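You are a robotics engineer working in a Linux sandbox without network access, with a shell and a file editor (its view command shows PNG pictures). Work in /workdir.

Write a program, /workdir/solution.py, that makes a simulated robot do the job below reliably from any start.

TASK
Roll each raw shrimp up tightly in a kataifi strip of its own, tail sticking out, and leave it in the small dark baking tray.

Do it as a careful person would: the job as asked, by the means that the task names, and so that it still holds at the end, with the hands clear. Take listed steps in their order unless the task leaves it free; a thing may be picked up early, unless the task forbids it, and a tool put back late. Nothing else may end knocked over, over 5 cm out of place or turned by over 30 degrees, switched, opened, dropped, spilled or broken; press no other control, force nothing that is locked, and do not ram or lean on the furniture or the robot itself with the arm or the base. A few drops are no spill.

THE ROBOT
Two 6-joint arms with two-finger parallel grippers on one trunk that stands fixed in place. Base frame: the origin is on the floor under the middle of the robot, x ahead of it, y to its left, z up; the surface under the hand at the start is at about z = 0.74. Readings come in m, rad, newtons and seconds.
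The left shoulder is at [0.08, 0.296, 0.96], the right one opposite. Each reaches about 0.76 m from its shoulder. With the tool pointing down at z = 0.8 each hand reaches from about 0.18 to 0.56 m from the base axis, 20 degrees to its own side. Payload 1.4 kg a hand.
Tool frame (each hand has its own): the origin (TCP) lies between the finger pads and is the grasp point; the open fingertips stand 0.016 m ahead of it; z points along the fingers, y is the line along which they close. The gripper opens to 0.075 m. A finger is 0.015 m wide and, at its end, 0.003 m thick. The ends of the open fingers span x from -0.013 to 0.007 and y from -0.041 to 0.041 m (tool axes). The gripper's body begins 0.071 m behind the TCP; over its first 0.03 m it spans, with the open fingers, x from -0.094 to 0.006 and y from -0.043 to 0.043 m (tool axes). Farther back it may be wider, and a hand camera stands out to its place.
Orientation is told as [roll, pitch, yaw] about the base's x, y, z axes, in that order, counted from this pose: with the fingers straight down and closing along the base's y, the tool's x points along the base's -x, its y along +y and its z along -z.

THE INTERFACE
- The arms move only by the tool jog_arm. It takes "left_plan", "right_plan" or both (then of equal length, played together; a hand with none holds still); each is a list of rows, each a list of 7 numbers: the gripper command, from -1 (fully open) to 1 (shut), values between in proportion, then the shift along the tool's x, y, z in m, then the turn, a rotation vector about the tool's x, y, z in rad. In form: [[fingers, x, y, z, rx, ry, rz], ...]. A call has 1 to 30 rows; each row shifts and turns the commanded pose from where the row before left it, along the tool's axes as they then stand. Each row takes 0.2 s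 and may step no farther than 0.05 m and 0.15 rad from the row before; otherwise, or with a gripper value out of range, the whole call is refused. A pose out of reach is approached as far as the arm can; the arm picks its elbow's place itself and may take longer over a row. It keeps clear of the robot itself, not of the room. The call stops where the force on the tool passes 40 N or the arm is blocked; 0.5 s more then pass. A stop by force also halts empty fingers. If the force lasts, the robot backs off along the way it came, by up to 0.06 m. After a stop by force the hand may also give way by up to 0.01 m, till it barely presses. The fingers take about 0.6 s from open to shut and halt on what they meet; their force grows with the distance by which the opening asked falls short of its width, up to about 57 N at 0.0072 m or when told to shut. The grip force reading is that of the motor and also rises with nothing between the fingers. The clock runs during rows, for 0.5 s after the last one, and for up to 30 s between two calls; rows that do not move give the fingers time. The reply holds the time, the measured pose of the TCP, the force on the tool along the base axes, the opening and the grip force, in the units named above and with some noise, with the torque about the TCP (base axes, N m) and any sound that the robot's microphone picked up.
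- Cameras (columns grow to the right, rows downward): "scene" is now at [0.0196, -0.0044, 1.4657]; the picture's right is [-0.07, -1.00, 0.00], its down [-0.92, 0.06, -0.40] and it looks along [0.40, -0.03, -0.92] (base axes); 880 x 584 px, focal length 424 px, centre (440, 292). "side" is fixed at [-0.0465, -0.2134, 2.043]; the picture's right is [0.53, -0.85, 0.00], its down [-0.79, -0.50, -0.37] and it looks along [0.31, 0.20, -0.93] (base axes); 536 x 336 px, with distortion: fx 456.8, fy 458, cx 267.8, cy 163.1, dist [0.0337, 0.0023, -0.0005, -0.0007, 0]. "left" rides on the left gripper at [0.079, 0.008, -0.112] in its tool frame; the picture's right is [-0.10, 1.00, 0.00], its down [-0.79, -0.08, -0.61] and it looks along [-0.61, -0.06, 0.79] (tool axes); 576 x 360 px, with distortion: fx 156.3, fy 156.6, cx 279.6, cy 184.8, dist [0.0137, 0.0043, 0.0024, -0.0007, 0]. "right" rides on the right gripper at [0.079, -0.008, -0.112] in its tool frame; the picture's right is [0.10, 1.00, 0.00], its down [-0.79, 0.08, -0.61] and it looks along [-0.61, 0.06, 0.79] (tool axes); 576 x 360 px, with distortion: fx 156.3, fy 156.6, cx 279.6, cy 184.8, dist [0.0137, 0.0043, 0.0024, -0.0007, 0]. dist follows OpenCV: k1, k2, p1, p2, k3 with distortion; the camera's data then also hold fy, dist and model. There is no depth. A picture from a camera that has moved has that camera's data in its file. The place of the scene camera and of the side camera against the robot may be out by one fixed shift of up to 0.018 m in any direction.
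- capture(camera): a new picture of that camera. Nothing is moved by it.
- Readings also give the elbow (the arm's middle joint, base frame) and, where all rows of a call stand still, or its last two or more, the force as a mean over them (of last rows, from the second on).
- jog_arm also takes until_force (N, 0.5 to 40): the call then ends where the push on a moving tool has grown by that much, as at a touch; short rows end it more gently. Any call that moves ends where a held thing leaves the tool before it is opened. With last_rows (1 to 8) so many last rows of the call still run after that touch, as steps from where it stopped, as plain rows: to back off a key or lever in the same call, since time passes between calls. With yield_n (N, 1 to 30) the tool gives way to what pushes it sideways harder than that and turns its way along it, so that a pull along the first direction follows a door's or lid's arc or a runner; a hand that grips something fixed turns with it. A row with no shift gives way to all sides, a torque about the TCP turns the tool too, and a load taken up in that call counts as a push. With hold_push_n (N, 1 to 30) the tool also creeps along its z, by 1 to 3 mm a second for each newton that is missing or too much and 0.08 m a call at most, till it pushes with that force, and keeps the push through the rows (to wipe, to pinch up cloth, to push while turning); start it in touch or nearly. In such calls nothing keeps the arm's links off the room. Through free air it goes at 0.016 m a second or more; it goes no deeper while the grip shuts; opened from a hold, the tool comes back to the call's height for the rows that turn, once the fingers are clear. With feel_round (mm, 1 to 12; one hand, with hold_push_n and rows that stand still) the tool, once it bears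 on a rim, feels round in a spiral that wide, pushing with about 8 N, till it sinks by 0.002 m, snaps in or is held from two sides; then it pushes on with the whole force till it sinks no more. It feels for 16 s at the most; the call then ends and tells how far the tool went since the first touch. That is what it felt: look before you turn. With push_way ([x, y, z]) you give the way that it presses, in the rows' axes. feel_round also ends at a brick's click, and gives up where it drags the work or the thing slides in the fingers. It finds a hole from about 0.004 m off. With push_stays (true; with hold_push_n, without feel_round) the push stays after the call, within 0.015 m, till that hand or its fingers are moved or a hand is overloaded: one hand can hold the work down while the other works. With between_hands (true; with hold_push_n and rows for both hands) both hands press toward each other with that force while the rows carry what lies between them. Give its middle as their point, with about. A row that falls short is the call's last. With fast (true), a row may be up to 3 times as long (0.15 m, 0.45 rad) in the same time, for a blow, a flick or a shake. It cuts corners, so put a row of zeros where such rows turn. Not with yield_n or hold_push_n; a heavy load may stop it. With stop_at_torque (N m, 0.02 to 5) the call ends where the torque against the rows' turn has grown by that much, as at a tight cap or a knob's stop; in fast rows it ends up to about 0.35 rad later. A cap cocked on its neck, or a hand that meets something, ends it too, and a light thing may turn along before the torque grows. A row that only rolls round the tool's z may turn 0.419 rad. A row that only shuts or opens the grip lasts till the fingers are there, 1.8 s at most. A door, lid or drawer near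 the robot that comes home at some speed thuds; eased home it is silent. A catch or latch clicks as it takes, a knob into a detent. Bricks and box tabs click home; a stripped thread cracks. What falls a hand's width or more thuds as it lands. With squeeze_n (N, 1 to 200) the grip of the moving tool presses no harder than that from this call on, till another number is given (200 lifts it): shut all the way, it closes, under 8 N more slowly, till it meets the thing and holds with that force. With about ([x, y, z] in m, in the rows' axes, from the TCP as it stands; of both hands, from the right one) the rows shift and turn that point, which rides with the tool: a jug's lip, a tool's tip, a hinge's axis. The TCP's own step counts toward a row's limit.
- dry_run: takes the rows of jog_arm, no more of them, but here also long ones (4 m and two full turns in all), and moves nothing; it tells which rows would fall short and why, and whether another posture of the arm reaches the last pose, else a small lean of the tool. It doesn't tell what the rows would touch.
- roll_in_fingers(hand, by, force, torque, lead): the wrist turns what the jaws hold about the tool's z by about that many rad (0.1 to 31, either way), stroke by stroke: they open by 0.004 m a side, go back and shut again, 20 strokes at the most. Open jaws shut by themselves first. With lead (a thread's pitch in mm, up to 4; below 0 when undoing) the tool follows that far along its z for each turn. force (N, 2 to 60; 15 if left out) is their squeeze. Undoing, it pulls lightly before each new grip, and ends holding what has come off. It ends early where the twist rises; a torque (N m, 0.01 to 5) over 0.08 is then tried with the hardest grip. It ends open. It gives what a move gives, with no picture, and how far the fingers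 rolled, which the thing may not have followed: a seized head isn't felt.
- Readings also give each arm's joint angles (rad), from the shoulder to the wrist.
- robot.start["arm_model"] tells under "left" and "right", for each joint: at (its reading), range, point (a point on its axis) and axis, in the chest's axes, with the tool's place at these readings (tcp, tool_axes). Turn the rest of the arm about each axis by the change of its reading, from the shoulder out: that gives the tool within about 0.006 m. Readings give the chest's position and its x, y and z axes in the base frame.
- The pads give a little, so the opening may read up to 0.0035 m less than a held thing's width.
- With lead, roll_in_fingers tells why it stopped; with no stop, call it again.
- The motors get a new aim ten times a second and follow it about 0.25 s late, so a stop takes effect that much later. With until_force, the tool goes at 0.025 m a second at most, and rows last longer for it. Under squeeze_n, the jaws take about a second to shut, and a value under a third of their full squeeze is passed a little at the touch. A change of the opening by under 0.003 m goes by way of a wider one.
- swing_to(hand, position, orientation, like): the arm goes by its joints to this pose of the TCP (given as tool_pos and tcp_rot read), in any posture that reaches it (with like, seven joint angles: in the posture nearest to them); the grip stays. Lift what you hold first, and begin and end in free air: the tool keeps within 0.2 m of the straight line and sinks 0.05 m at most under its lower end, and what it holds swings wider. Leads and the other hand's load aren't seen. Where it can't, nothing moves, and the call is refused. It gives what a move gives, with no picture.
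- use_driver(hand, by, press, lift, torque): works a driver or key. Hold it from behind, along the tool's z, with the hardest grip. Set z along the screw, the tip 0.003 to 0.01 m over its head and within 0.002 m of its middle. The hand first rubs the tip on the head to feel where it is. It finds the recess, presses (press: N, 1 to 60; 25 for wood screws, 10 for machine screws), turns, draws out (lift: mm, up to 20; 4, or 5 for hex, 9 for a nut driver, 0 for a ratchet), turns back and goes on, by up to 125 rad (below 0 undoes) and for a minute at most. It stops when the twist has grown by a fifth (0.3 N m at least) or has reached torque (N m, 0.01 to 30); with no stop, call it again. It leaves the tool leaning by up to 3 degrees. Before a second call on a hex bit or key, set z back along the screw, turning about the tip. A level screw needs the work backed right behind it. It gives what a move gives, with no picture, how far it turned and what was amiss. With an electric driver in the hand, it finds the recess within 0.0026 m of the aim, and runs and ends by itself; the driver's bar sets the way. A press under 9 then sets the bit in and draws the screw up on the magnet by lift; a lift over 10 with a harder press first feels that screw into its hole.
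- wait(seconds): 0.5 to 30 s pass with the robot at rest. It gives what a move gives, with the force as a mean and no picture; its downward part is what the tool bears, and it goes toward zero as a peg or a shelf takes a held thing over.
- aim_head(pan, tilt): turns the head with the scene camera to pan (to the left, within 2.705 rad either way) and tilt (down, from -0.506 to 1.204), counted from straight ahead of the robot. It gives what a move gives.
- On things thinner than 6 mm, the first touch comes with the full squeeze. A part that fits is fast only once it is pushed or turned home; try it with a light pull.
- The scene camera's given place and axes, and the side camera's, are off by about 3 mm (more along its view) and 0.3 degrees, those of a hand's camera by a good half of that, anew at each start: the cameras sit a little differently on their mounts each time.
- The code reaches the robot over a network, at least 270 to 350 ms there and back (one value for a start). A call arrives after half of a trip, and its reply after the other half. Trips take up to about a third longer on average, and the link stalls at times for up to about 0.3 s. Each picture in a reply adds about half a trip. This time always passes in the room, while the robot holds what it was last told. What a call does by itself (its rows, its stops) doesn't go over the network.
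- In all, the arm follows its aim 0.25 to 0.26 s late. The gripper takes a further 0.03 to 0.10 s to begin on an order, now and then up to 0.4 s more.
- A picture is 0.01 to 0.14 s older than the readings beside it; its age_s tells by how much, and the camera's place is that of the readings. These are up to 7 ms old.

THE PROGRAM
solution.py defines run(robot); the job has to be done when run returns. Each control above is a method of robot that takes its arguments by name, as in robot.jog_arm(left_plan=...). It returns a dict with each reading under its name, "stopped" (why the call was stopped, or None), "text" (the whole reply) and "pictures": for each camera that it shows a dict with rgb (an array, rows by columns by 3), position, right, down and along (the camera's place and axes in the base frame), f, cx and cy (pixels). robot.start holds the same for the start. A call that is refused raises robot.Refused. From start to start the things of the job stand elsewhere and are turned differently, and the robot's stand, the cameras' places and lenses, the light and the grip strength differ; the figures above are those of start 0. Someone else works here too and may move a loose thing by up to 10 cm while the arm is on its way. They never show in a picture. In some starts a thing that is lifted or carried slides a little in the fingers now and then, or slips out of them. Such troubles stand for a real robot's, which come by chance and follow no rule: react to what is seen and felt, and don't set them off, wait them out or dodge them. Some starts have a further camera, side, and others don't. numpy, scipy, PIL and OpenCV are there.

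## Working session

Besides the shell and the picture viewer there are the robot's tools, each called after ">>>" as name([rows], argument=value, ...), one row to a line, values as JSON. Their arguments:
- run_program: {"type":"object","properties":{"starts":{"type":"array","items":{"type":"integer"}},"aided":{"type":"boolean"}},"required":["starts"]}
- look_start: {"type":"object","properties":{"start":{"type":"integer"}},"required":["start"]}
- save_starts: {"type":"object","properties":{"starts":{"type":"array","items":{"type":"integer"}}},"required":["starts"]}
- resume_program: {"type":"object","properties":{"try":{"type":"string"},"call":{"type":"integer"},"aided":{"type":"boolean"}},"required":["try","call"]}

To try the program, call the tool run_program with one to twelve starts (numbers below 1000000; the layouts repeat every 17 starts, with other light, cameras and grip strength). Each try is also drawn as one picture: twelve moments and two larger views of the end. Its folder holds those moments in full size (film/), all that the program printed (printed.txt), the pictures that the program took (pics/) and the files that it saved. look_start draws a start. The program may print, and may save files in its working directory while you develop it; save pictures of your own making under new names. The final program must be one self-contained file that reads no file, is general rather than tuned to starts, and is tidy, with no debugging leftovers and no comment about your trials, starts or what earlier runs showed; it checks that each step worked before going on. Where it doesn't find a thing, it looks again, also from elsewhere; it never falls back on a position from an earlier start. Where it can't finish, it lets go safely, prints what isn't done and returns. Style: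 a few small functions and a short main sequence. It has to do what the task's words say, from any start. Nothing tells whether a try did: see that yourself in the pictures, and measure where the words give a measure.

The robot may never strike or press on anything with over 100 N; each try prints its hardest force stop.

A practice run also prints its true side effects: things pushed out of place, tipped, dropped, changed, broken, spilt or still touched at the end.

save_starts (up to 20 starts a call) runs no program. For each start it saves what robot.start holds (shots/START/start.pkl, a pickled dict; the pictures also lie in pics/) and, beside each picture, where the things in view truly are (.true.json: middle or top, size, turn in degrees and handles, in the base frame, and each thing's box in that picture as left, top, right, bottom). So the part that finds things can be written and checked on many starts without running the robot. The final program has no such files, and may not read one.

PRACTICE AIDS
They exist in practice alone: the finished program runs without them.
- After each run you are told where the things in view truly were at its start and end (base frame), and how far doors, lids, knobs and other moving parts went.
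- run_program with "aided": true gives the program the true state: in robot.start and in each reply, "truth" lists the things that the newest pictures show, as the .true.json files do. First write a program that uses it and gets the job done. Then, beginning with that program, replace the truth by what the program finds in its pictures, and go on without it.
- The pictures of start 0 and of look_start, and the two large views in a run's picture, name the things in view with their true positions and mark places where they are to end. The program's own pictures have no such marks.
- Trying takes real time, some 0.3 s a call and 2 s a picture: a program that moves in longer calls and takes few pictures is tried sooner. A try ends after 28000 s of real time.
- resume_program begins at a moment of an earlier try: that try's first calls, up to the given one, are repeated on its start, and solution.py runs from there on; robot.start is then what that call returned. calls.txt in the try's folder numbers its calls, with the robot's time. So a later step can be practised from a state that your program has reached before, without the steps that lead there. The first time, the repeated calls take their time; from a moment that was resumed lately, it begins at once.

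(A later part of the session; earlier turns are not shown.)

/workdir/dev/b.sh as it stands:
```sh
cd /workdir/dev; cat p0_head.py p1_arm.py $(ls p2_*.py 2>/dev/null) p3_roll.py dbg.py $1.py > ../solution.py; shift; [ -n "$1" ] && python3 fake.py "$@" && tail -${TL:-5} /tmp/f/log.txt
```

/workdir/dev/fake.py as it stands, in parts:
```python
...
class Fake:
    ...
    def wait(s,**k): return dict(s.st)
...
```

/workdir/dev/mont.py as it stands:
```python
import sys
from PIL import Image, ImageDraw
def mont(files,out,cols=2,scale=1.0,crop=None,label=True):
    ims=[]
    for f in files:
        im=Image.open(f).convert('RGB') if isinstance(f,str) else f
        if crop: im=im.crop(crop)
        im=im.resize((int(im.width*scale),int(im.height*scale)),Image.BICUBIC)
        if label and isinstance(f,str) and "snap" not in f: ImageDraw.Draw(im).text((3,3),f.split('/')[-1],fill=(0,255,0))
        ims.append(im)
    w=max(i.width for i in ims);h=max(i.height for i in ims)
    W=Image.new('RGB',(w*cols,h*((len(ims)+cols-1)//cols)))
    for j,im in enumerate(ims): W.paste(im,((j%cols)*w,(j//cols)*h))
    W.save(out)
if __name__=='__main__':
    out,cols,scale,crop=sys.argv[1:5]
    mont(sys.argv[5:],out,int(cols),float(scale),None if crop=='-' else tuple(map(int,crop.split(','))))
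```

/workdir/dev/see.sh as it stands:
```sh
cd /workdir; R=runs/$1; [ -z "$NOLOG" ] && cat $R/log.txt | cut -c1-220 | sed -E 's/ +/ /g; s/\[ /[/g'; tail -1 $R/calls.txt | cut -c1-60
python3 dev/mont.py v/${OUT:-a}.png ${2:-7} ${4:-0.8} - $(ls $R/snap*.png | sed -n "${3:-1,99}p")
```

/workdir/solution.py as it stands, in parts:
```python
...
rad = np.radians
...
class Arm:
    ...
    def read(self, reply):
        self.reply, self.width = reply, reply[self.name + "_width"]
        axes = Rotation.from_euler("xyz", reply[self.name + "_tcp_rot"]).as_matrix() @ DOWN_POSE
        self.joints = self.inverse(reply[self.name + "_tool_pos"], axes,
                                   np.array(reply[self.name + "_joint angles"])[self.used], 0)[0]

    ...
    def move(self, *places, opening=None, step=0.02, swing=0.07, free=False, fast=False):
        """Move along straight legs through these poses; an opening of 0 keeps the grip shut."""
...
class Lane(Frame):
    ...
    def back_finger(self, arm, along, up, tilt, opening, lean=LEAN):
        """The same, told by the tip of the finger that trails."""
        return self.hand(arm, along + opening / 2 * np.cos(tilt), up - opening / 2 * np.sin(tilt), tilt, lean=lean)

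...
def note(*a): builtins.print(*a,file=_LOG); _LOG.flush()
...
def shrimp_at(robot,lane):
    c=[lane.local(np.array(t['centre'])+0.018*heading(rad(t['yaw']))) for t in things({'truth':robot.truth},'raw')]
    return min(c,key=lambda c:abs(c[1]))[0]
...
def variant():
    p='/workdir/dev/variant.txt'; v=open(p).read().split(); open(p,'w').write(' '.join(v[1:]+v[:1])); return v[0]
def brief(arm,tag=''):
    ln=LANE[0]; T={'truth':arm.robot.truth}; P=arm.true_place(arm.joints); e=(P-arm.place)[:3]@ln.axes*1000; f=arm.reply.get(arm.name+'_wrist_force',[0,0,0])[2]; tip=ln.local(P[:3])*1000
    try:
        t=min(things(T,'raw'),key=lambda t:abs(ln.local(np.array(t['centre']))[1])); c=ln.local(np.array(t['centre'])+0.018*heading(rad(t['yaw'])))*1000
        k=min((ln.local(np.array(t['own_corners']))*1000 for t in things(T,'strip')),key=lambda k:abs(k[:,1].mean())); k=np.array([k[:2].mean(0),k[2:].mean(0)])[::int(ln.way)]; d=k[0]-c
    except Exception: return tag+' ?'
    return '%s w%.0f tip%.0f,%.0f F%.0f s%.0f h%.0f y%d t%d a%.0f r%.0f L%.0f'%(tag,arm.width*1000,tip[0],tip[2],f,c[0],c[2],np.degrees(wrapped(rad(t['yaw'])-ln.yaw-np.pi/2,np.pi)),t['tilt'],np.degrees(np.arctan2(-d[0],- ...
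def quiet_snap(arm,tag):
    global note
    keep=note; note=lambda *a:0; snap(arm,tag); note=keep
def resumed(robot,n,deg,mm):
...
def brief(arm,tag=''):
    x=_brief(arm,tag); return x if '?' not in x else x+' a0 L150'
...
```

>>> run_program(starts=[12,29,46,63,15,32,11,28], aided=true)

```text
start 12: the program ran to its end; ended at 189 s after 85 calls; force stops 0; side effects: none; picture: runs/022_start12/film.png
truly, at the start (base frame, m): small dark baking tray top [0.44, -0.185, 0.744], turned -90.0 degrees; buttered kataifi strip middle [0.413, 0.173, 0.763], its own corners [[0.298, 0.193, 0.761], [0.297, 0.153, 0.761], [0.528, 0.155, 0.763], [0.529, 0.191, 0.763]], 100% lying open; buttered kataifi strip middle [0.412, 0.043, 0.763], its own corners [[0.296, 0.063, 0.761], [0.298, 0.026, 0.761], [0.525, 0.023, 0.763], [0.528, 0.062, 0.763]], 100% lying open; straightened raw shrimp middle [0.524, 0.391, 0.75], turned -124.0 degrees; straightened raw shrimp middle [0.39, 0.378, 0.755], turned -96.0 degrees; blue shrimp dish middle [0.356, 0.381, 0.746], turned -92.0 degrees; pastry board middle [0.443, 0.108, 0.751], turned -91.0 degrees; small dark baking tray middle [0.44, -0.185, 0.747], turned -90.0 degrees; recipe leaflet middle [0.704, 0.091, 0.873], turned -90.0 degrees
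truly, at the end (base frame, m): small dark baking tray top [0.44, -0.185, 0.744], turned -90.0 degrees; buttered kataifi strip middle [0.421, 0.17, 0.768], its own corners [[0.381, 0.184, 0.766], [0.382, 0.144, 0.77], [0.524, 0.155, 0.763], [0.524, 0.191, 0.763]], 85% lying open; buttered kataifi strip middle [0.412, 0.043, 0.763], its own corners [[0.296, 0.063, 0.761], [0.298, 0.026, 0.761], [0.525, 0.023, 0.763], [0.528, 0.062, 0.763]], 100% lying open; straightened raw shrimp middle [0.524, 0.391, 0.75], turned -124.0 degrees; straightened raw shrimp middle [0.368, 0.18, 0.775], turned -92.0 degrees; pastry board middle [0.443, 0.108, 0.751], turned -91.0 degrees; blue shrimp dish middle [0.356, 0.381, 0.746], turned -92.0 degrees; recipe leaflet middle [0.704, 0.091, 0.873], turned -90.0 degrees; small dark baking tray middle [0.44, -0.185, 0.747], turned -90.0 degrees

start 29: the program ran to its end; ended at 165 s after 68 calls; force stops 0; side effects: none; picture: runs/022_start29/film.png
truly, at the start (base frame, m): small dark baking tray top [0.44, -0.185, 0.744], turned -90.0 degrees; buttered kataifi strip middle [0.413, 0.173, 0.763], its own corners [[0.298, 0.193, 0.761], [0.297, 0.153, 0.761], [0.528, 0.155, 0.763], [0.529, 0.191, 0.763]], 100% lying open; buttered kataifi strip middle [0.412, 0.043, 0.763], its own corners [[0.296, 0.063, 0.761], [0.298, 0.026, 0.761], [0.525, 0.023, 0.763], [0.528, 0.062, 0.763]], 100% lying open; straightened raw shrimp middle [0.524, 0.391, 0.75], turned -124.0 degrees; straightened raw shrimp middle [0.39, 0.378, 0.755], turned -96.0 degrees; blue shrimp dish middle [0.356, 0.381, 0.746], turned -92.0 degrees; pastry board middle [0.443, 0.108, 0.751], turned -91.0 degrees; small dark baking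 tray middle [0.44, -0.185, 0.747], turned -90.0 degrees; recipe leaflet middle [0.704, 0.091, 0.873], turned -90.0 degrees
truly, at the end (base frame, m): small dark baking tray top [0.44, -0.185, 0.744], turned -90.0 degrees; buttered kataifi strip middle [0.432, 0.171, 0.768], its own corners [[0.404, 0.191, 0.765], [0.406, 0.155, 0.771], [0.53, 0.155, 0.763], [0.531, 0.19, 0.763]], 78% lying open; buttered kataifi strip middle [0.412, 0.043, 0.763], its own corners [[0.296, 0.063, 0.761], [0.298, 0.026, 0.761], [0.525, 0.023, 0.763], [0.528, 0.062, 0.763]], 100% lying open; straightened raw shrimp middle [0.524, 0.391, 0.75], turned -124.0 degrees; straightened raw shrimp middle [0.387, 0.2, 0.775], turned -84.0 degrees; pastry board middle [0.443, 0.108, 0.751], turned -91.0 degrees; blue shrimp dish middle [0.356, 0.381, 0.746], turned -92.0 degrees; recipe leaflet middle [0.704, 0.091, 0.873], turned -90.0 degrees; small dark baking tray middle [0.44, -0.185, 0.747], turned -90.0 degrees

start 46: the program ran to its end; ended at 178 s after 76 calls; force stops 0; side effects: none; picture: runs/022_start46/film.png
truly, at the start (base frame, m): small dark baking tray top [0.44, -0.185, 0.744], turned -90.0 degrees; buttered kataifi strip middle [0.413, 0.173, 0.763], its own corners [[0.298, 0.193, 0.761], [0.297, 0.153, 0.761], [0.528, 0.155, 0.763], [0.529, 0.191, 0.763]], 100% lying open; buttered kataifi strip middle [0.412, 0.043, 0.763], its own corners [[0.296, 0.063, 0.761], [0.298, 0.026, 0.761], [0.525, 0.023, 0.763], [0.528, 0.062, 0.763]], 100% lying open; straightened raw shrimp middle [0.524, 0.391, 0.75], turned -124.0 degrees; straightened raw shrimp middle [0.39, 0.378, 0.755], turned -96.0 degrees; pastry board middle [0.443,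 0.108, 0.751], turned -91.0 degrees; blue shrimp dish middle [0.356, 0.381, 0.746], turned -92.0 degrees; small dark baking tray middle [0.44, -0.185, 0.747], turned -90.0 degrees
truly, at the end (base frame, m): small dark baking tray top [0.44, -0.185, 0.744], turned -90.0 degrees; buttered kataifi strip middle [0.416, 0.167, 0.768], its own corners [[0.383, 0.177, 0.766], [0.387, 0.137, 0.766], [0.516, 0.156, 0.763], [0.515, 0.192, 0.763]], 80% lying open; buttered kataifi strip middle [0.411, 0.043, 0.763], its own corners [[0.296, 0.063, 0.761], [0.298, 0.026, 0.761], [0.525, 0.023, 0.763], [0.528, 0.062, 0.763]], 100% lying open; straightened raw shrimp middle [0.524, 0.391, 0.75], turned -124.0 degrees; straightened raw shrimp middle [0.369, 0.189, 0.775], turned -94.0 degrees; pastry board middle [0.443, 0.108, 0.751], turned -91.0 degrees; blue shrimp dish middle [0.356, 0.381, 0.746], turned -92.0 degrees; recipe leaflet middle [0.704, 0.091, 0.873], turned -90.0 degrees; small dark baking tray middle [0.44, -0.185, 0.747], turned -90.0 degrees

start 63: the program ran to its end; ended at 171 s after 77 calls; force stops 0; side effects: none; picture: runs/022_start63/film.png
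truly, at the start (base frame, m): small dark baking tray top [0.44, -0.185, 0.744], turned -90.0 degrees; buttered kataifi strip middle [0.413, 0.173, 0.763], its own corners [[0.298, 0.193, 0.761], [0.297, 0.153, 0.761], [0.528, 0.155, 0.763], [0.529, 0.191, 0.763]], 100% lying open; buttered kataifi strip middle [0.412, 0.043, 0.763], its own corners [[0.296, 0.063, 0.761], [0.298, 0.026, 0.761], [0.525, 0.023, 0.763], [0.528, 0.062, 0.763]], 100% lying open; straightened raw shrimp middle [0.524, 0.391, 0.75], turned -124.0 degrees; straightened raw shrimp middle [0.39, 0.378, 0.755], turned -96.0 degrees; blue shrimp dish middle [0.356, 0.381, 0.746], turned -92.0 degrees; pastry board middle [0.443, 0.108, 0.751], turned -91.0 degrees; small dark baking tray middle [0.44, -0.185, 0.747], turned -90.0 degrees
truly, at the end (base frame, m): small dark baking tray top [0.44, -0.185, 0.744], turned -90.0 degrees; buttered kataifi strip middle [0.414, 0.169, 0.767], its own corners [[0.378, 0.18, 0.766], [0.372, 0.142, 0.765], [0.518, 0.156, 0.763], [0.517, 0.192, 0.763]], 86% lying open; buttered kataifi strip middle [0.412, 0.043, 0.763], its own corners [[0.296, 0.063, 0.761], [0.298, 0.026, 0.761], [0.525, 0.023, 0.763], [0.528, 0.062, 0.763]], 100% lying open; straightened raw shrimp middle [0.524, 0.391, 0.75], turned -124.0 degrees; straightened raw shrimp middle [0.361, 0.196, 0.775], turned -89.0 degrees; pastry board middle [0.443, 0.108, 0.751], turned -91.0 degrees; blue shrimp dish middle [0.356, 0.381, 0.746], turned -92.0 degrees; recipe leaflet middle [0.704, 0.091, 0.873], turned -90.0 degrees; small dark baking tray middle [0.44, -0.185, 0.747], turned -90.0 degrees

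start 15: the program ran to its end; ended at 197 s after 86 calls; force stops 0; side effects: none; picture: runs/022_start15/film.png
truly, at the start (base frame, m): small dark baking tray top [0.49, -0.285, 0.744], turned -90.0 degrees; buttered kataifi strip middle [0.424, 0.05, 0.763], its own corners [[0.308, 0.066, 0.761], [0.309, 0.026, 0.761], [0.54, 0.036, 0.763], [0.539, 0.072, 0.763]], 100% lying open; buttered kataifi strip middle [0.427, -0.08, 0.763], its own corners [[0.311, -0.064, 0.761], [0.314, -0.101, 0.761], [0.541, -0.095, 0.763], [0.543, -0.056, 0.763]], 100% lying open; straightened raw shrimp middle [0.409, 0.26, 0.755], turned 48.0 degrees; straightened raw shrimp middle [0.615, 0.235, 0.75], turned 66.0 degrees; pastry board middle [0.457, -0.014, 0.751], turned -88.0 degrees; blue shrimp dish middle [0.437, 0.282, 0.746], turned -107.0 degrees; small dark baking tray middle [0.49, -0.285, 0.747], turned -90.0 degrees; recipe leaflet middle [0.759, 0.0, 0.873], turned -90.0 degrees
truly, at the end (base frame, m): small dark baking tray top [0.49, -0.285, 0.744], turned -90.0 degrees; buttered kataifi strip middle [0.426, 0.046, 0.768], its own corners [[0.408, 0.058, 0.766], [0.408, 0.019, 0.776], [0.523, 0.037, 0.763], [0.521, 0.073, 0.763]], 78% lying open; buttered kataifi strip middle [0.427, -0.08, 0.763], its own corners [[0.311, -0.064, 0.761], [0.314, -0.101, 0.761], [0.541, -0.095, 0.763], [0.543, -0.056, 0.763]], 100% lying open; straightened raw shrimp middle [0.381, 0.064, 0.775], turned -91.0 degrees; straightened raw shrimp middle [0.615, 0.235, 0.75], turned 66.0 degrees; pastry board middle [0.457, -0.014, 0.751], turned -88.0 degrees; blue shrimp dish middle [0.437, 0.282, 0.746], turned -107.0 degrees; small dark baking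 tray middle [0.49, -0.285, 0.747], turned -90.0 degrees; recipe leaflet middle [0.759, 0.0, 0.873], turned -90.0 degrees

start 32: the program ran to its end; ended at 167 s after 69 calls; force stops 0; side effects: none; picture: runs/022_start32/film.png
truly, at the start (base frame, m): small dark baking tray top [0.49, -0.285, 0.744], turned -90.0 degrees; buttered kataifi strip middle [0.424, 0.05, 0.763], its own corners [[0.308, 0.066, 0.761], [0.309, 0.026, 0.761], [0.54, 0.036, 0.763], [0.539, 0.072, 0.763]], 100% lying open; buttered kataifi strip middle [0.427, -0.08, 0.763], its own corners [[0.311, -0.064, 0.761], [0.314, -0.101, 0.761], [0.541, -0.095, 0.763], [0.543, -0.056, 0.763]], 100% lying open; straightened raw shrimp middle [0.409, 0.26, 0.755], turned 48.0 degrees; straightened raw shrimp middle [0.615, 0.235, 0.75], turned 66.0 degrees; pastry board middle [0.457, -0.014, 0.751], turned -88.0 degrees; blue shrimp dish middle [0.437, 0.282, 0.746], turned -107.0 degrees; small dark baking tray middle [0.49, -0.285, 0.747], turned -90.0 degrees
truly, at the end (base frame, m): small dark baking tray top [0.49, -0.285, 0.744], turned -90.0 degrees; buttered kataifi strip middle [0.425, 0.045, 0.768], its own corners [[0.377, 0.053, 0.766], [0.391, 0.016, 0.77], [0.528, 0.038, 0.763], [0.526, 0.073, 0.763]], 82% lying open; buttered kataifi strip middle [0.427, -0.08, 0.763], its own corners [[0.311, -0.064, 0.761], [0.314, -0.101, 0.761], [0.541, -0.095, 0.763], [0.543, -0.056, 0.763]], 100% lying open; straightened raw shrimp middle [0.37, 0.063, 0.776], turned -85.0 degrees; straightened raw shrimp middle [0.615, 0.235, 0.75], turned 66.0 degrees; pastry board middle [0.456, -0.014, 0.751], turned -88.0 degrees; blue shrimp dish middle [0.437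, 0.282, 0.746], turned -107.0 degrees; small dark baking tray middle [0.49, -0.285, 0.747], turned -90.0 degrees; recipe leaflet middle [0.759, 0.0, 0.873], turned -90.0 degrees

start 11: the program ran to its end; ended at 291 s after 146 calls; force stops 0; side effects: none; picture: runs/022_start11/film.png
truly, at the start (base frame, m): small dark baking tray top [0.44, -0.335, 0.744], turned -90.0 degrees; buttered kataifi strip middle [0.388, -0.001, 0.763], its own corners [[0.272, -0.003, 0.761], [0.279, -0.042, 0.761], [0.505, 0.002, 0.763], [0.499, 0.038, 0.763]], 100% lying open; buttered kataifi strip middle [0.411, -0.129, 0.763], its own corners [[0.294, -0.131, 0.761], [0.303, -0.167, 0.761], [0.526, -0.127, 0.763], [0.522, -0.089, 0.763]], 100% lying open; straightened raw shrimp middle [0.29, 0.175, 0.75], turned -66.0 degrees; straightened raw shrimp middle [0.424, 0.272, 0.755], turned 19.0 degrees; pastry board middle [0.43, -0.06, 0.751], turned -80.0 degrees; blue shrimp dish middle [0.443, 0.225, 0.746], turned -90.0 degrees; small dark baking tray middle [0.44, -0.335, 0.747], turned -90.0 degrees; recipe leaflet middle [0.71, -0.05, 0.873], turned -91.0 degrees
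truly, at the end (base frame, m): small dark baking tray top [0.44, -0.335, 0.744], turned -90.0 degrees; buttered kataifi strip middle [0.389, -0.002, 0.763], its own corners [[0.273, -0.003, 0.756], [0.279, -0.042, 0.757], [0.506, 0.002, 0.763], [0.499, 0.037, 0.763]], 100% lying open; buttered kataifi strip middle [0.411, -0.129, 0.763], its own corners [[0.294, -0.131, 0.761], [0.303, -0.167, 0.761], [0.526, -0.127, 0.763], [0.522, -0.089, 0.763]], 100% lying open; straightened raw shrimp middle [0.367, 0.037, 0.772], turned -169.0 degrees; straightened raw shrimp middle [0.424, 0.272, 0.755], turned 19.0 degrees; pastry board middle [0.43, -0.06, 0.751], turned -80.0 degrees; blue shrimp dish middle [0.443, 0.225, 0.746], turned -90.0 degrees; small dark baking tray middle [0.44, -0.335, 0.747], turned -90.0 degrees; recipe leaflet middle [0.71, -0.05, 0.873], turned -91.0 degrees

start 28: the program ran to its end; ended at 265 s after 122 calls; force stops 0; side effects: none; picture: runs/022_start28/film.png
truly, at the start (base frame, m): small dark baking tray top [0.44, -0.335, 0.744], turned -90.0 degrees; buttered kataifi strip middle [0.388, -0.001, 0.763], its own corners [[0.272, -0.003, 0.761], [0.279, -0.042, 0.761], [0.505, 0.002, 0.763], [0.499, 0.038, 0.763]], 100% lying open; buttered kataifi strip middle [0.411, -0.129, 0.763], its own corners [[0.294, -0.131, 0.761], [0.303, -0.167, 0.761], [0.526, -0.127, 0.763], [0.522, -0.089, 0.763]], 100% lying open; straightened raw shrimp middle [0.29, 0.175, 0.75], turned -66.0 degrees; straightened raw shrimp middle [0.424, 0.272, 0.755], turned 19.0 degrees; blue shrimp dish middle [0.443, 0.225, 0.746], turned -90.0 degrees; pastry board middle [0.43, -0.06, 0.751], turned -80.0 degrees; small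 dark baking tray middle [0.44, -0.335, 0.747], turned -90.0 degrees
truly, at the end (base frame, m): small dark baking tray top [0.44, -0.335, 0.744], turned -90.0 degrees; buttered kataifi strip middle [0.388, -0.001, 0.763], its own corners [[0.273, -0.002, 0.757], [0.279, -0.042, 0.759], [0.505, 0.002, 0.763], [0.499, 0.038, 0.763]], 100% lying open; buttered kataifi strip middle [0.411, -0.129, 0.763], its own corners [[0.294, -0.131, 0.761], [0.303, -0.167, 0.761], [0.526, -0.127, 0.763], [0.522, -0.089, 0.763]], 100% lying open; straightened raw shrimp middle [0.446, 0.048, 0.772], turned -126.0 degrees; straightened raw shrimp middle [0.424, 0.272, 0.755], turned 19.0 degrees; pastry board middle [0.43, -0.06, 0.751], turned -80.0 degrees; blue shrimp dish middle [0.443, 0.225, 0.746], turned -90.0 degrees; small dark baking tray middle [0.44, -0.335, 0.747], turned -90.0 degrees; recipe leaflet middle [0.71, -0.05, 0.873], turned -91.0 degrees
```

```bash
cd /workdir; for n in 12 29 46 63 15 32 11 28; do grep -v -E '^(pick|cal|[0-9]+ (re)?laid)' runs/022_start$n/log.txt | cut -c1-210; done
```

```text
variant 12 open 0.025 0
4 raised t96 w23.6 e [ 1.1  0.6 -1.2] F [-1  0  0]  shr [66 -4 13] y0 t49 ends [ 6  2 14] [231   0   1]
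folded w12 tip88,44 F-1 s65 h13 y0 t49 a274 r19 L166
-29..29 w24 tip73,14 F2 s77 h15 y3 t103 a346 r13 L154 | open w39 tip86,39 F1 s64 h13 y-3 t48 a288 r17 L167
-29..29 w24 tip71,16 F3 s76 h16 y2 t104 a346 r12 L152 | open w39 tip82,40 F1 s68 h13 y0 t49 a298 r16 L161
-29..29 w24 tip74,15 F2 s79 h17 y2 t101 a348 r13 L148 | open w39 tip90,39 F0 s69 h13 y-2 t49 a294 r15 L159
-29..29 w25 tip75,15 F2 s81 h17 y0 t98 a337 r15 L146 | open w38 tip90,37 F0 s70 h13 y-2 t50 a296 r16 L157
variant 29 shut 0.02 0
2 raised t65 w24.0 e [ 0.1 -1.  -1.3] F [ 1  0 -4]  shr [69  6 13] y6 t1 ends [ 6  1 17] [231   0   1]
folded w12 tip95,44 F-1 s81 h13 y9 t49 a248 r32 L149
-29..26 w26 tip88,15 F3 s91 h20 y6 t66 a331 r19 L141 | open w40 tip99,40 F1 s92 h13 y3 t47 a297 r16 L139
-29..26 w23 tip98,16 F3 s100 h16 y4 t98 a327 r15 L133 | open w39 tip120,39 F0 s93 h13 y3 t75 a303 r14 L139
-29..26 w24 tip98,16 F2 s101 h17 y0 t102 a335 r15 L132 | open w39 tip121,37 F0 s90 h13 y3 t49 a287 r17 L143
-29..26 w27 tip96,15 F2 s102 h19 y2 t102 a347 r15 L131 | open w41 tip117,38 F-0 s91 h13 y5 t41 a293 r18 L142
variant 46 flick 0.015 0
3 raised t82 w24.1 e [ 0.8 -0.6  0.9] F [ 1  1 -3]  shr [68 10 13] y3 t1 ends [ 6  1 18] [231   0   1]
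folded w12 tip93,42 F-3 s69 h13 y2 t9 a257 r32 L161
-29..29 w25 tip75,14 F3 s77 h18 y0 t51 a335 r17 L151 | open w39 tip92,37 F0 s73 h13 y-3 t1 a299 r19 L155
-29..29 w25 tip79,15 F3 s81 h17 y0 t44 a343 r16 L146 | open w39 tip100,36 F1 s77 h12 y-3 t2 a297 r17 L150
-29..29 w25 tip82,15 F1 s84 h16 y0 t45 a347 r14 L139 | open w39 tip107,35 F0 s74 h12 y0 t2 a303 r17 L149
-29..29 w24 tip80,16 F3 s81 h19 y0 t46 a342 r18 L138 | open w40 tip101,37 F0 s70 h13 y-4 t7 a298 r19 L148
variant 63 open 0.018 creep
3 raised t79 w23.9 e [ 1.6 -1.3  0.2] F [ 0 -1 -3]  shr [62 15 11] y8 t9 ends [ 6  0 13] [231   0   1]
folded w12 tip82,47 F-1 s61 h12 y9 t2 a217 r27 L170
-29..29 w25 tip67,14 F2 s68 h17 y3 t47 a316 r18 L162 | open w39 tip80,38 F1 s58 h12 y3 t2 a266 r16 L172
-29..32 w24 tip65,14 F2 s67 h16 y4 t50 a338 r12 L160 | open w39 tip92,32 F0 s62 h12 y6 t1 a291 r15 L165
-29..29 w25 tip69,15 F2 s70 h17 y3 t46 a335 r17 L153 | open w39 tip80,40 F1 s63 h13 y2 t0 a300 r18 L160
-29..29 w25 tip69,15 F2 s71 h17 y0 t45 a323 r19 L149 | open w39 tip81,39 F1 s64 h13 y0 t1 a305 r17 L156
variant 15 open 0.018 0
4 raised t101 w24.4 e [ 1.3 -1.9  0.9] F [ 0 -1 -3]  shr [76  3 13] y1 t1 ends [ 5  0 17] [231   0   1]
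folded w12 tip106,38 F0 s76 h13 y1 t1 a283 r33 L156
-29..26 w25 tip82,15 F1 s84 h16 y1 t45 a295 r23 L144 | open w39 tip99,39 F0 s76 h13 y0 t8 a284 r32 L151
-29..26 w25 tip83,16 F2 s84 h17 y0 t53 a302 r22 L138 | open w39 tip101,39 F2 s74 h12 y0 t2 a281 r32 L149
-29..26 w25 tip80,16 F3 s82 h17 y0 t46 a302 r22 L136 | open w38 tip96,40 F0 s74 h13 y-2 t3 a282 r31 L144
-29..26 w24 tip80,16 F1 s82 h17 y0 t47 a301 r21 L132 | open w39 tip93,39 F-0 s72 h13 y-2 t6 a278 r27 L142
variant 32 flick 0.01 0
2 raised t73 w24.5 e [ 0.1 -1.5  0. ] F [ 0  0 -3]  shr [65  6 13] y0 t1 ends [ 4  0 14] [231   0   1]
folded w12 tip87,46 F-0 s65 h13 y0 t1 a266 r22 L165
-29..26 w25 tip73,13 F2 s74 h16 y0 t43 a331 r16 L156 | open w39 tip80,38 F-1 s68 h13 y0 t0 a294 r16 L162
-29..26 w25 tip76,15 F2 s77 h17 y0 t45 a348 r14 L148 | open w39 tip87,41 F0 s66 h13 y0 t3 a293 r15 L159
-29..26 w24 tip73,14 F1 s74 h16 y0 t41 a354 r14 L148 | open w38 tip85,40 F1 s63 h13 y0 t16 a295 r13 L159
-29..26 w24 tip69,15 F2 s70 h17 y0 t28 a350 r14 L149 | open w40 tip79,40 F-1 s63 h14 y3 t18 a304 r14 L156
variant 11 shut 0.014 0
STOP left None ["left hand out of reach, approached as far as the arm can: row 4 (row 4: the arm would meet the robot's body; short by 0.004 m and 0.0 rad)"]
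STOP left None ["left hand out of reach, approached as far as the arm can: row 2 (row 2: the arm would meet the robot's body; short by 0.003 m and 0.0 rad)"]
3 raised t77 w24.3 e [0. 0. 0.] F [-2 -1  1]  shr [66 -1 13] y3 t0 ends [-1  0 -1] [230   0   1]
STOP left None ["left hand out of reach, approached as far as the arm can: row 3 (row 3: the arm would meet the robot's body; short by 0.004 m and 0.0 rad)"]
4 raised t90 w23.9 e [0. 0. 0.] F [0 0 1]  shr [66 -1 13] y3 t0 ends [ 1  0 -6] [230   0   1]
STOP left None ["left hand out of reach, approached as far as the arm can: row 1 (row 1: the arm would meet the robot's body; short by 0.007 m and 0.017 rad)"]
STOP left None ["left hand out of reach, approached as far as the arm can: row 1 (row 1: the arm would meet the robot's body; short by 0.004 m and 0.017 rad)"]
STOP left None ["left hand out of reach, approached as far as the arm can: row 1 (row 1: the arm would meet the robot's body; short by 0.006 m and 0.0 rad)"]
STOP left None ["left hand out of reach, approached as far as the arm can: row 1 (row 1: the arm would meet the robot's body; short by 0.008 m and 0.017 rad)"]
STOP left None ["left hand out of reach, approached as far as the arm can: row 1 (row 1: the arm would meet the robot's body; short by 0.006 m and 0.0 rad)"]
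5 raised t99 w23.9 e [0. 0. 0.] F [0 1 2]  shr [66 -1 13] y3 t0 ends [ 1  0 -6] [230   0   1]
STOP left None ["left hand out of reach, approached as far as the arm can: row 1 (row 1: the arm would meet the robot's body; short by 0.007 m and 0.017 rad)"]
STOP left None ["left hand out of reach, approached as far as the arm can: row 1 (row 1: the arm would meet the robot's body; short by 0.004 m and 0.017 rad)"]
STOP left None ["left hand out of reach, approached as far as the arm can: row 1 (row 1: the arm would meet the robot's body; short by 0.004 m and 0.017 rad)"]
STOP left None ["left hand out of reach, approached as far as the arm can: row 1 (row 1: the arm would meet the robot's body; short by 0.005 m and 0.035 rad)"]
folded w12 tip9,21 F0 s66 h13 y3 t0 a74 r68 L165
-29..35 w19 tip63,15 F2 s63 h15 y0 t66 a73 r65 L167 | open w39 tip92,31 F0 s58 h13 y-1 t49 a73 r60 L172
dragged w36 tip52,43 F-2 s54 h13 y-1 t48 a72 r57 L176
0 from 54 to 107 land 74 top w18 tip117,33 F-0 s91 h11 y3 t173 a80 r92 L139 | catch w0 tip69,5 F4 s91 h11 y3 t173 a80 r92 L139 | then w0 tip69,5 F4 s91 h11 y3 t173 a80 r92 L139
1 from 91 to 145 land 112 top w18 tip157,34 F1 s98 h11 y2 t140 a81 r99 L133 | catch w0 tip108,7 F2 s87 h11 y-2 t156 a80 r88 L144 | then w0 tip108,7 F2 s87 h11 y-2 t156 a80 r88 L144
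2 from 87 to 140 land 107 top w18 tip153,35 F1 s111 h12 y4 t64 a81 r111 L119 | catch w0 tip104,8 F1 s117 h12 y4 t59 a82 r116 L114 | then w0 tip104,8 F1 s117 h12 y4 t59 a82 r116 L114
3 from 117 to 172 land 139 top w19 tip186,36 F0 s132 h12 y6 t1 a83 r131 L99 | catch w0 tip150,13 F5 s139 h14 y0 t63 a82 r138 L92 | then w0 tip150,13 F5 s134 h14 y-1 t86 a82 r134 L97
4 from 124 to 181 land 147 top w19 tip195,38 F0 s139 h12 y2 t107 a83 r138 L92 | catch w0 tip147,6 F1 s83 h10 y-89 t0 a80 r83 L148 | then w0 tip147,6 F1 s83 h10 y-89 t0 a80 r83 L148
5 from 83 to 135 land 103 top w18 tip149,34 F1 s83 h10 y-89 t0 a80 r83 L148 | catch w0 tip101,5 F2 s83 h10 y-89 t0 a80 r83 L148 | then w0 tip101,5 F2 s83 h10 y-89 t0 a80 r83 L148
6 from 83 to 135 land 103 top w17 tip149,34 F1 s83 h10 y-89 t0 a80 r83 L148 | catch w0 tip102,8 F2 s83 h10 y-89 t0 a80 r83 L148 | then w0 tip102,8 F2 s83 h10 y-89 t0 a80 r83 L148
pinched w0 tip87,13 F-1 s83 h10 y-89 t0 a79 r84 L148
down w0 tip50,14 F2 s83 h10 y-89 t0 a79 r84 L148
loose w8 tip49,13 F0 s83 h10 y-89 t0 a79 r84 L148
free w8 tip50,53 F-2 s83 h10 y-89 t0 a79 r84 L148
variant 28 flick 0.02 press
STOP left None ["left hand out of reach, approached as far as the arm can: row 4 (row 4: the arm would meet the robot's body; short by 0.004 m and 0.0 rad)"]
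STOP left None ["left hand out of reach, approached as far as the arm can: row 2 (row 2: the arm would meet the robot's body; short by 0.003 m and 0.0 rad)"]
2 raised t62 w23.7 e [0. 0. 0.] F [-1  3  1]  shr [63  0 13] y0 t1 ends [ 0  0 -1] [230   0   1]
STOP left None ["left hand out of reach, approached as far as the arm can: row 3 (row 3: the arm would meet the robot's body; short by 0.003 m and 0.0 rad)"]
3 raised t74 w24.0 e [0. 0. 0.] F [-1  4  1]  shr [63  0 13] y0 t1 ends [ 1  0 -4] [230   0   1]
STOP left None ["left hand out of reach, approached as far as the arm can: row 1 (row 1: the arm would meet the robot's body; short by 0.006 m and 0.017 rad)"]
STOP left None ["left hand out of reach, approached as far as the arm can: row 2 (row 2: the arm would meet the robot's body; short by 0.011 m and 0.0 rad)"]
STOP left None ["left hand out of reach, approached as far as the arm can: row 1 (row 1: the arm would meet the robot's body; short by 0.003 m and 0.0 rad)"]
4 raised t84 w24.0 e [0. 0. 0.] F [0 1 2]  shr [63  0 13] y0 t1 ends [ 1  0 -4] [230   0   1]
STOP left None ["left hand out of reach, approached as far as the arm can: row 1 (row 1: the arm would meet the robot's body; short by 0.005 m and 0.017 rad)"]
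STOP left stopped in row 4 (left hand): the held thing left the tool; the commanded pose is now the measured one []
folded w12 tip68,24 F2 s66 h12 y6 t3 a76 r68 L164
-29..35 w20 tip70,14 F1 s69 h14 y1 t65 a75 r71 L161 | open w39 tip94,34 F0 s65 h13 y0 t49 a75 r66 L166
dragged w36 tip56,43 F-1 s58 h13 y0 t49 a74 r60 L172
0 from 58 to 110 land 64  | catch w17 tip64,9 F2 s89 h10 y3 t166 a81 r89 L142 | then w17 tip64,9 F2 s89 h10 y3 t166 a81 r89 L142
1 top w17 tip155,34 F1 s98 h11 y5 t151 a81 r99 L132 pressed w17 tip154,28 F1 s98 h11 y5 t151 a81 r99 L132 | free w17 tip155,45 F-2 s98 h11 y5 t151 a81 r99 L132
2 from 98 to 152 land 105  | catch w17 tip104,10 F2 s132 h11 y15 t8 a83 r132 L99 | then w17 tip104,10 F2 s132 h11 y15 t8 a83 r132 L99
3 from 132 to 188 land 140  | catch w20 tip143,15 F9 s141 h13 y21 t4 a83 r141 L90 | then w20 tip143,15 F9 s145 h12 y21 t3 a84 r146 L85
STOP left stopped in row 5 (left hand): the held thing left the tool; the commanded pose is now the measured one []
4 from 144 to 202 land 153  | catch w20 tip155,16 F10 s153 h12 y18 t3 a84 r153 L78 | then w20 tip155,16 F10 s159 h12 y18 t2 a84 r159 L71
5 from 157 to 216 land 166  | catch w20 tip175,16 F6 s176 h13 y17 t14 a84 r176 L54 | then w20 tip175,16 F6 s179 h12 y16 t14 a85 r179 L51
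6 from 179 to 240 land 234  | catch w63 tip232,16 F1 s180 h10 y6 t7 a86 r180 L50 | then w63 tip232,16 F1 s180 h10 y6 t7 a86 r180 L50
pinched w0 tip186,16 F-2 s167 h10 y-46 t7 a85 r167 L63
down w0 tip50,17 F1 s167 h10 y-46 t7 a85 r167 L63
loose w8 tip49,16 F1 s167 h10 y-46 t7 a85 r167 L63
free w8 tip49,56 F0 s167 h10 y-46 t7 a85 r167 L63
```

```bash
cd /workdir; cat > dev/e14.py <<'E'
def main(robot):
    V=variant(); note('variant',V)
    a,lane=resumed(robot,12,[-0.5,-0.2,0.1,-2.1,-0.1,0.7],[-2.9,3.9,-0.8]); s=shrimp_at(robot,lane); t=rad(-8); W=0.05
    B=lambda x,z: lane.back_finger(a,x,z,t,W,lean=rad(5))
    x=s-0.014; a.move(B(x-0.006,0.04),opening=W,free=True); a.move(B(x-0.005,0.006),free=True,step=0.008); a.move(B(x,0.006),step=0.003); note(brief(a,'ready'))
    S={1:[(4,7),(11,14),(19,18),(12,16),(9,0)],2:[(7,11),(19,18),(9,0)],3:[(4,7),(11,14),(21,19),(15,16),(12,0)],4:[(8,12),(20,19),(11,16),(7,0)],5:[(3,5),(7,10),(12,14),(17,17),(22,19),(13,15),(10,0)]}
    for k in (1,2,3,4,5,1):
        for rep in range(1):
            grow=1+0.17*max(0,0.152-int(brief(a).split(' L')[1])/1000)/0.09; path=[]
            for c in range(3):
                path+=[B(x+dx*grow/1000,0.006+dz*grow/1000) for dx,dz in S[k]]; x+=S[k][-1][0]*grow/1000
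            a.move(*path,step=0.2,fast=True); y=brief(a,'S%d x%.0f'%(k,x*1000)); robot.wait(seconds=1); note(y,'|',brief(a)); quiet_snap(a,'S%d'%k)
E
sh dev/b.sh e14; python3 -c "import ast;ast.parse(open('solution.py').read())"
```

```text
(no output)
```

>>> resume_program(try="015_start12", call=62, aided=true)

```text
start 12: the program ran to its end; ended at 180 s after 26 calls; force stops 0; side effects: kw strip is still touched; picture: runs/023_start12/film.png
truly, at the start (base frame, m): small dark baking tray top [0.44, -0.185, 0.744], turned -90.0 degrees; buttered kataifi strip middle [0.413, 0.173, 0.763], its own corners [[0.298, 0.193, 0.761], [0.297, 0.153, 0.761], [0.528, 0.155, 0.763], [0.529, 0.191, 0.763]], 100% lying open; buttered kataifi strip middle [0.412, 0.043, 0.763], its own corners [[0.296, 0.063, 0.761], [0.298, 0.026, 0.761], [0.525, 0.023, 0.763], [0.528, 0.062, 0.763]], 100% lying open; straightened raw shrimp middle [0.524, 0.391, 0.75], turned -124.0 degrees; straightened raw shrimp middle [0.39, 0.378, 0.755], turned -96.0 degrees; blue shrimp dish middle [0.356, 0.381, 0.746], turned -92.0 degrees; pastry board middle [0.443, 0.108, 0.751], turned -91.0 degrees; small dark baking tray middle [0.44, -0.185, 0.747], turned -90.0 degrees; recipe leaflet middle [0.704, 0.091, 0.873], turned -90.0 degrees
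truly, at the end (base frame, m): small dark baking tray top [0.44, -0.185, 0.744], turned -90.0 degrees; buttered kataifi strip middle [0.524, 0.164, 0.77], its own corners [[0.538, 0.176, 0.776], [0.533, 0.139, 0.779], [0.531, 0.154, 0.763], [0.532, 0.19, 0.763]], 46% lying open; buttered kataifi strip middle [0.412, 0.043, 0.763], its own corners [[0.296, 0.063, 0.761], [0.298, 0.026, 0.761], [0.525, 0.023, 0.763], [0.528, 0.062, 0.763]], 100% lying open; straightened raw shrimp middle [0.524, 0.391, 0.75], turned -124.0 degrees; straightened raw shrimp middle [0.55, 0.183, 0.773], turned -93.0 degrees; pastry board middle [0.443, 0.108, 0.751], turned -91.0 degrees; recipe leaflet middle [0.704, 0.091, 0.873], turned -90.0 degrees; blue shrimp dish middle [0.356, 0.381, 0.746], turned -92.0 degrees; small dark baking tray middle [0.44, -0.185, 0.747], turned -90.0 degrees
```

```bash
cd /workdir; sh dev/see.sh 023_start12 6 1,28 0.8
```

```text
variant H
resumed [0.2975 0.173 0.761 ] [0.2 0.2 -0.4 -0. 0.2 0.5] w39 tip70,60 F2 s75 h15 y2 t38 a352 r13 L152
ready w50 tip88,9 F2 s76 h15 y2 t40 a354 r13 L151
S1 x88 w50 tip107,8 F5 s96 h15 y0 t70 a45 r12 L132 | w50 tip107,8 F5 s96 h15 y0 t70 a40 r12 L132
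S2 x116 w50 tip128,9 F3 s116 h16 y2 t68 a42 r14 L111 | w50 tip128,9 F3 s118 h15 y2 t67 a42 r14 L109
S3 x155 w50 tip165,8 F8 s153 h15 y-4 t77 a66 r16 L76 | w50 tip165,8 F8 s153 h15 y-4 t77 a63 r16 L76
S4 x179 w50 tip199,9 F6 s187 h15 y-4 t78 a55 r17 L41 | w50 tip199,9 F6 s187 h15 y-4 t78 a48 r16 L42
S5 x215 w50 tip228,11 F9 s216 h14 y-2 t113 a78 r12 L16 | w50 tip228,11 F9 s216 h14 y-2 t113 a80 r12 L17
S1 x249 w50 tip262,13 F8 s251 h11 y-3 t146 a110 r13 L-17 | w50 tip262,13 F8 s252 h11 y-3 t146 a108 r14 L-18
88 179.8 s capture
```

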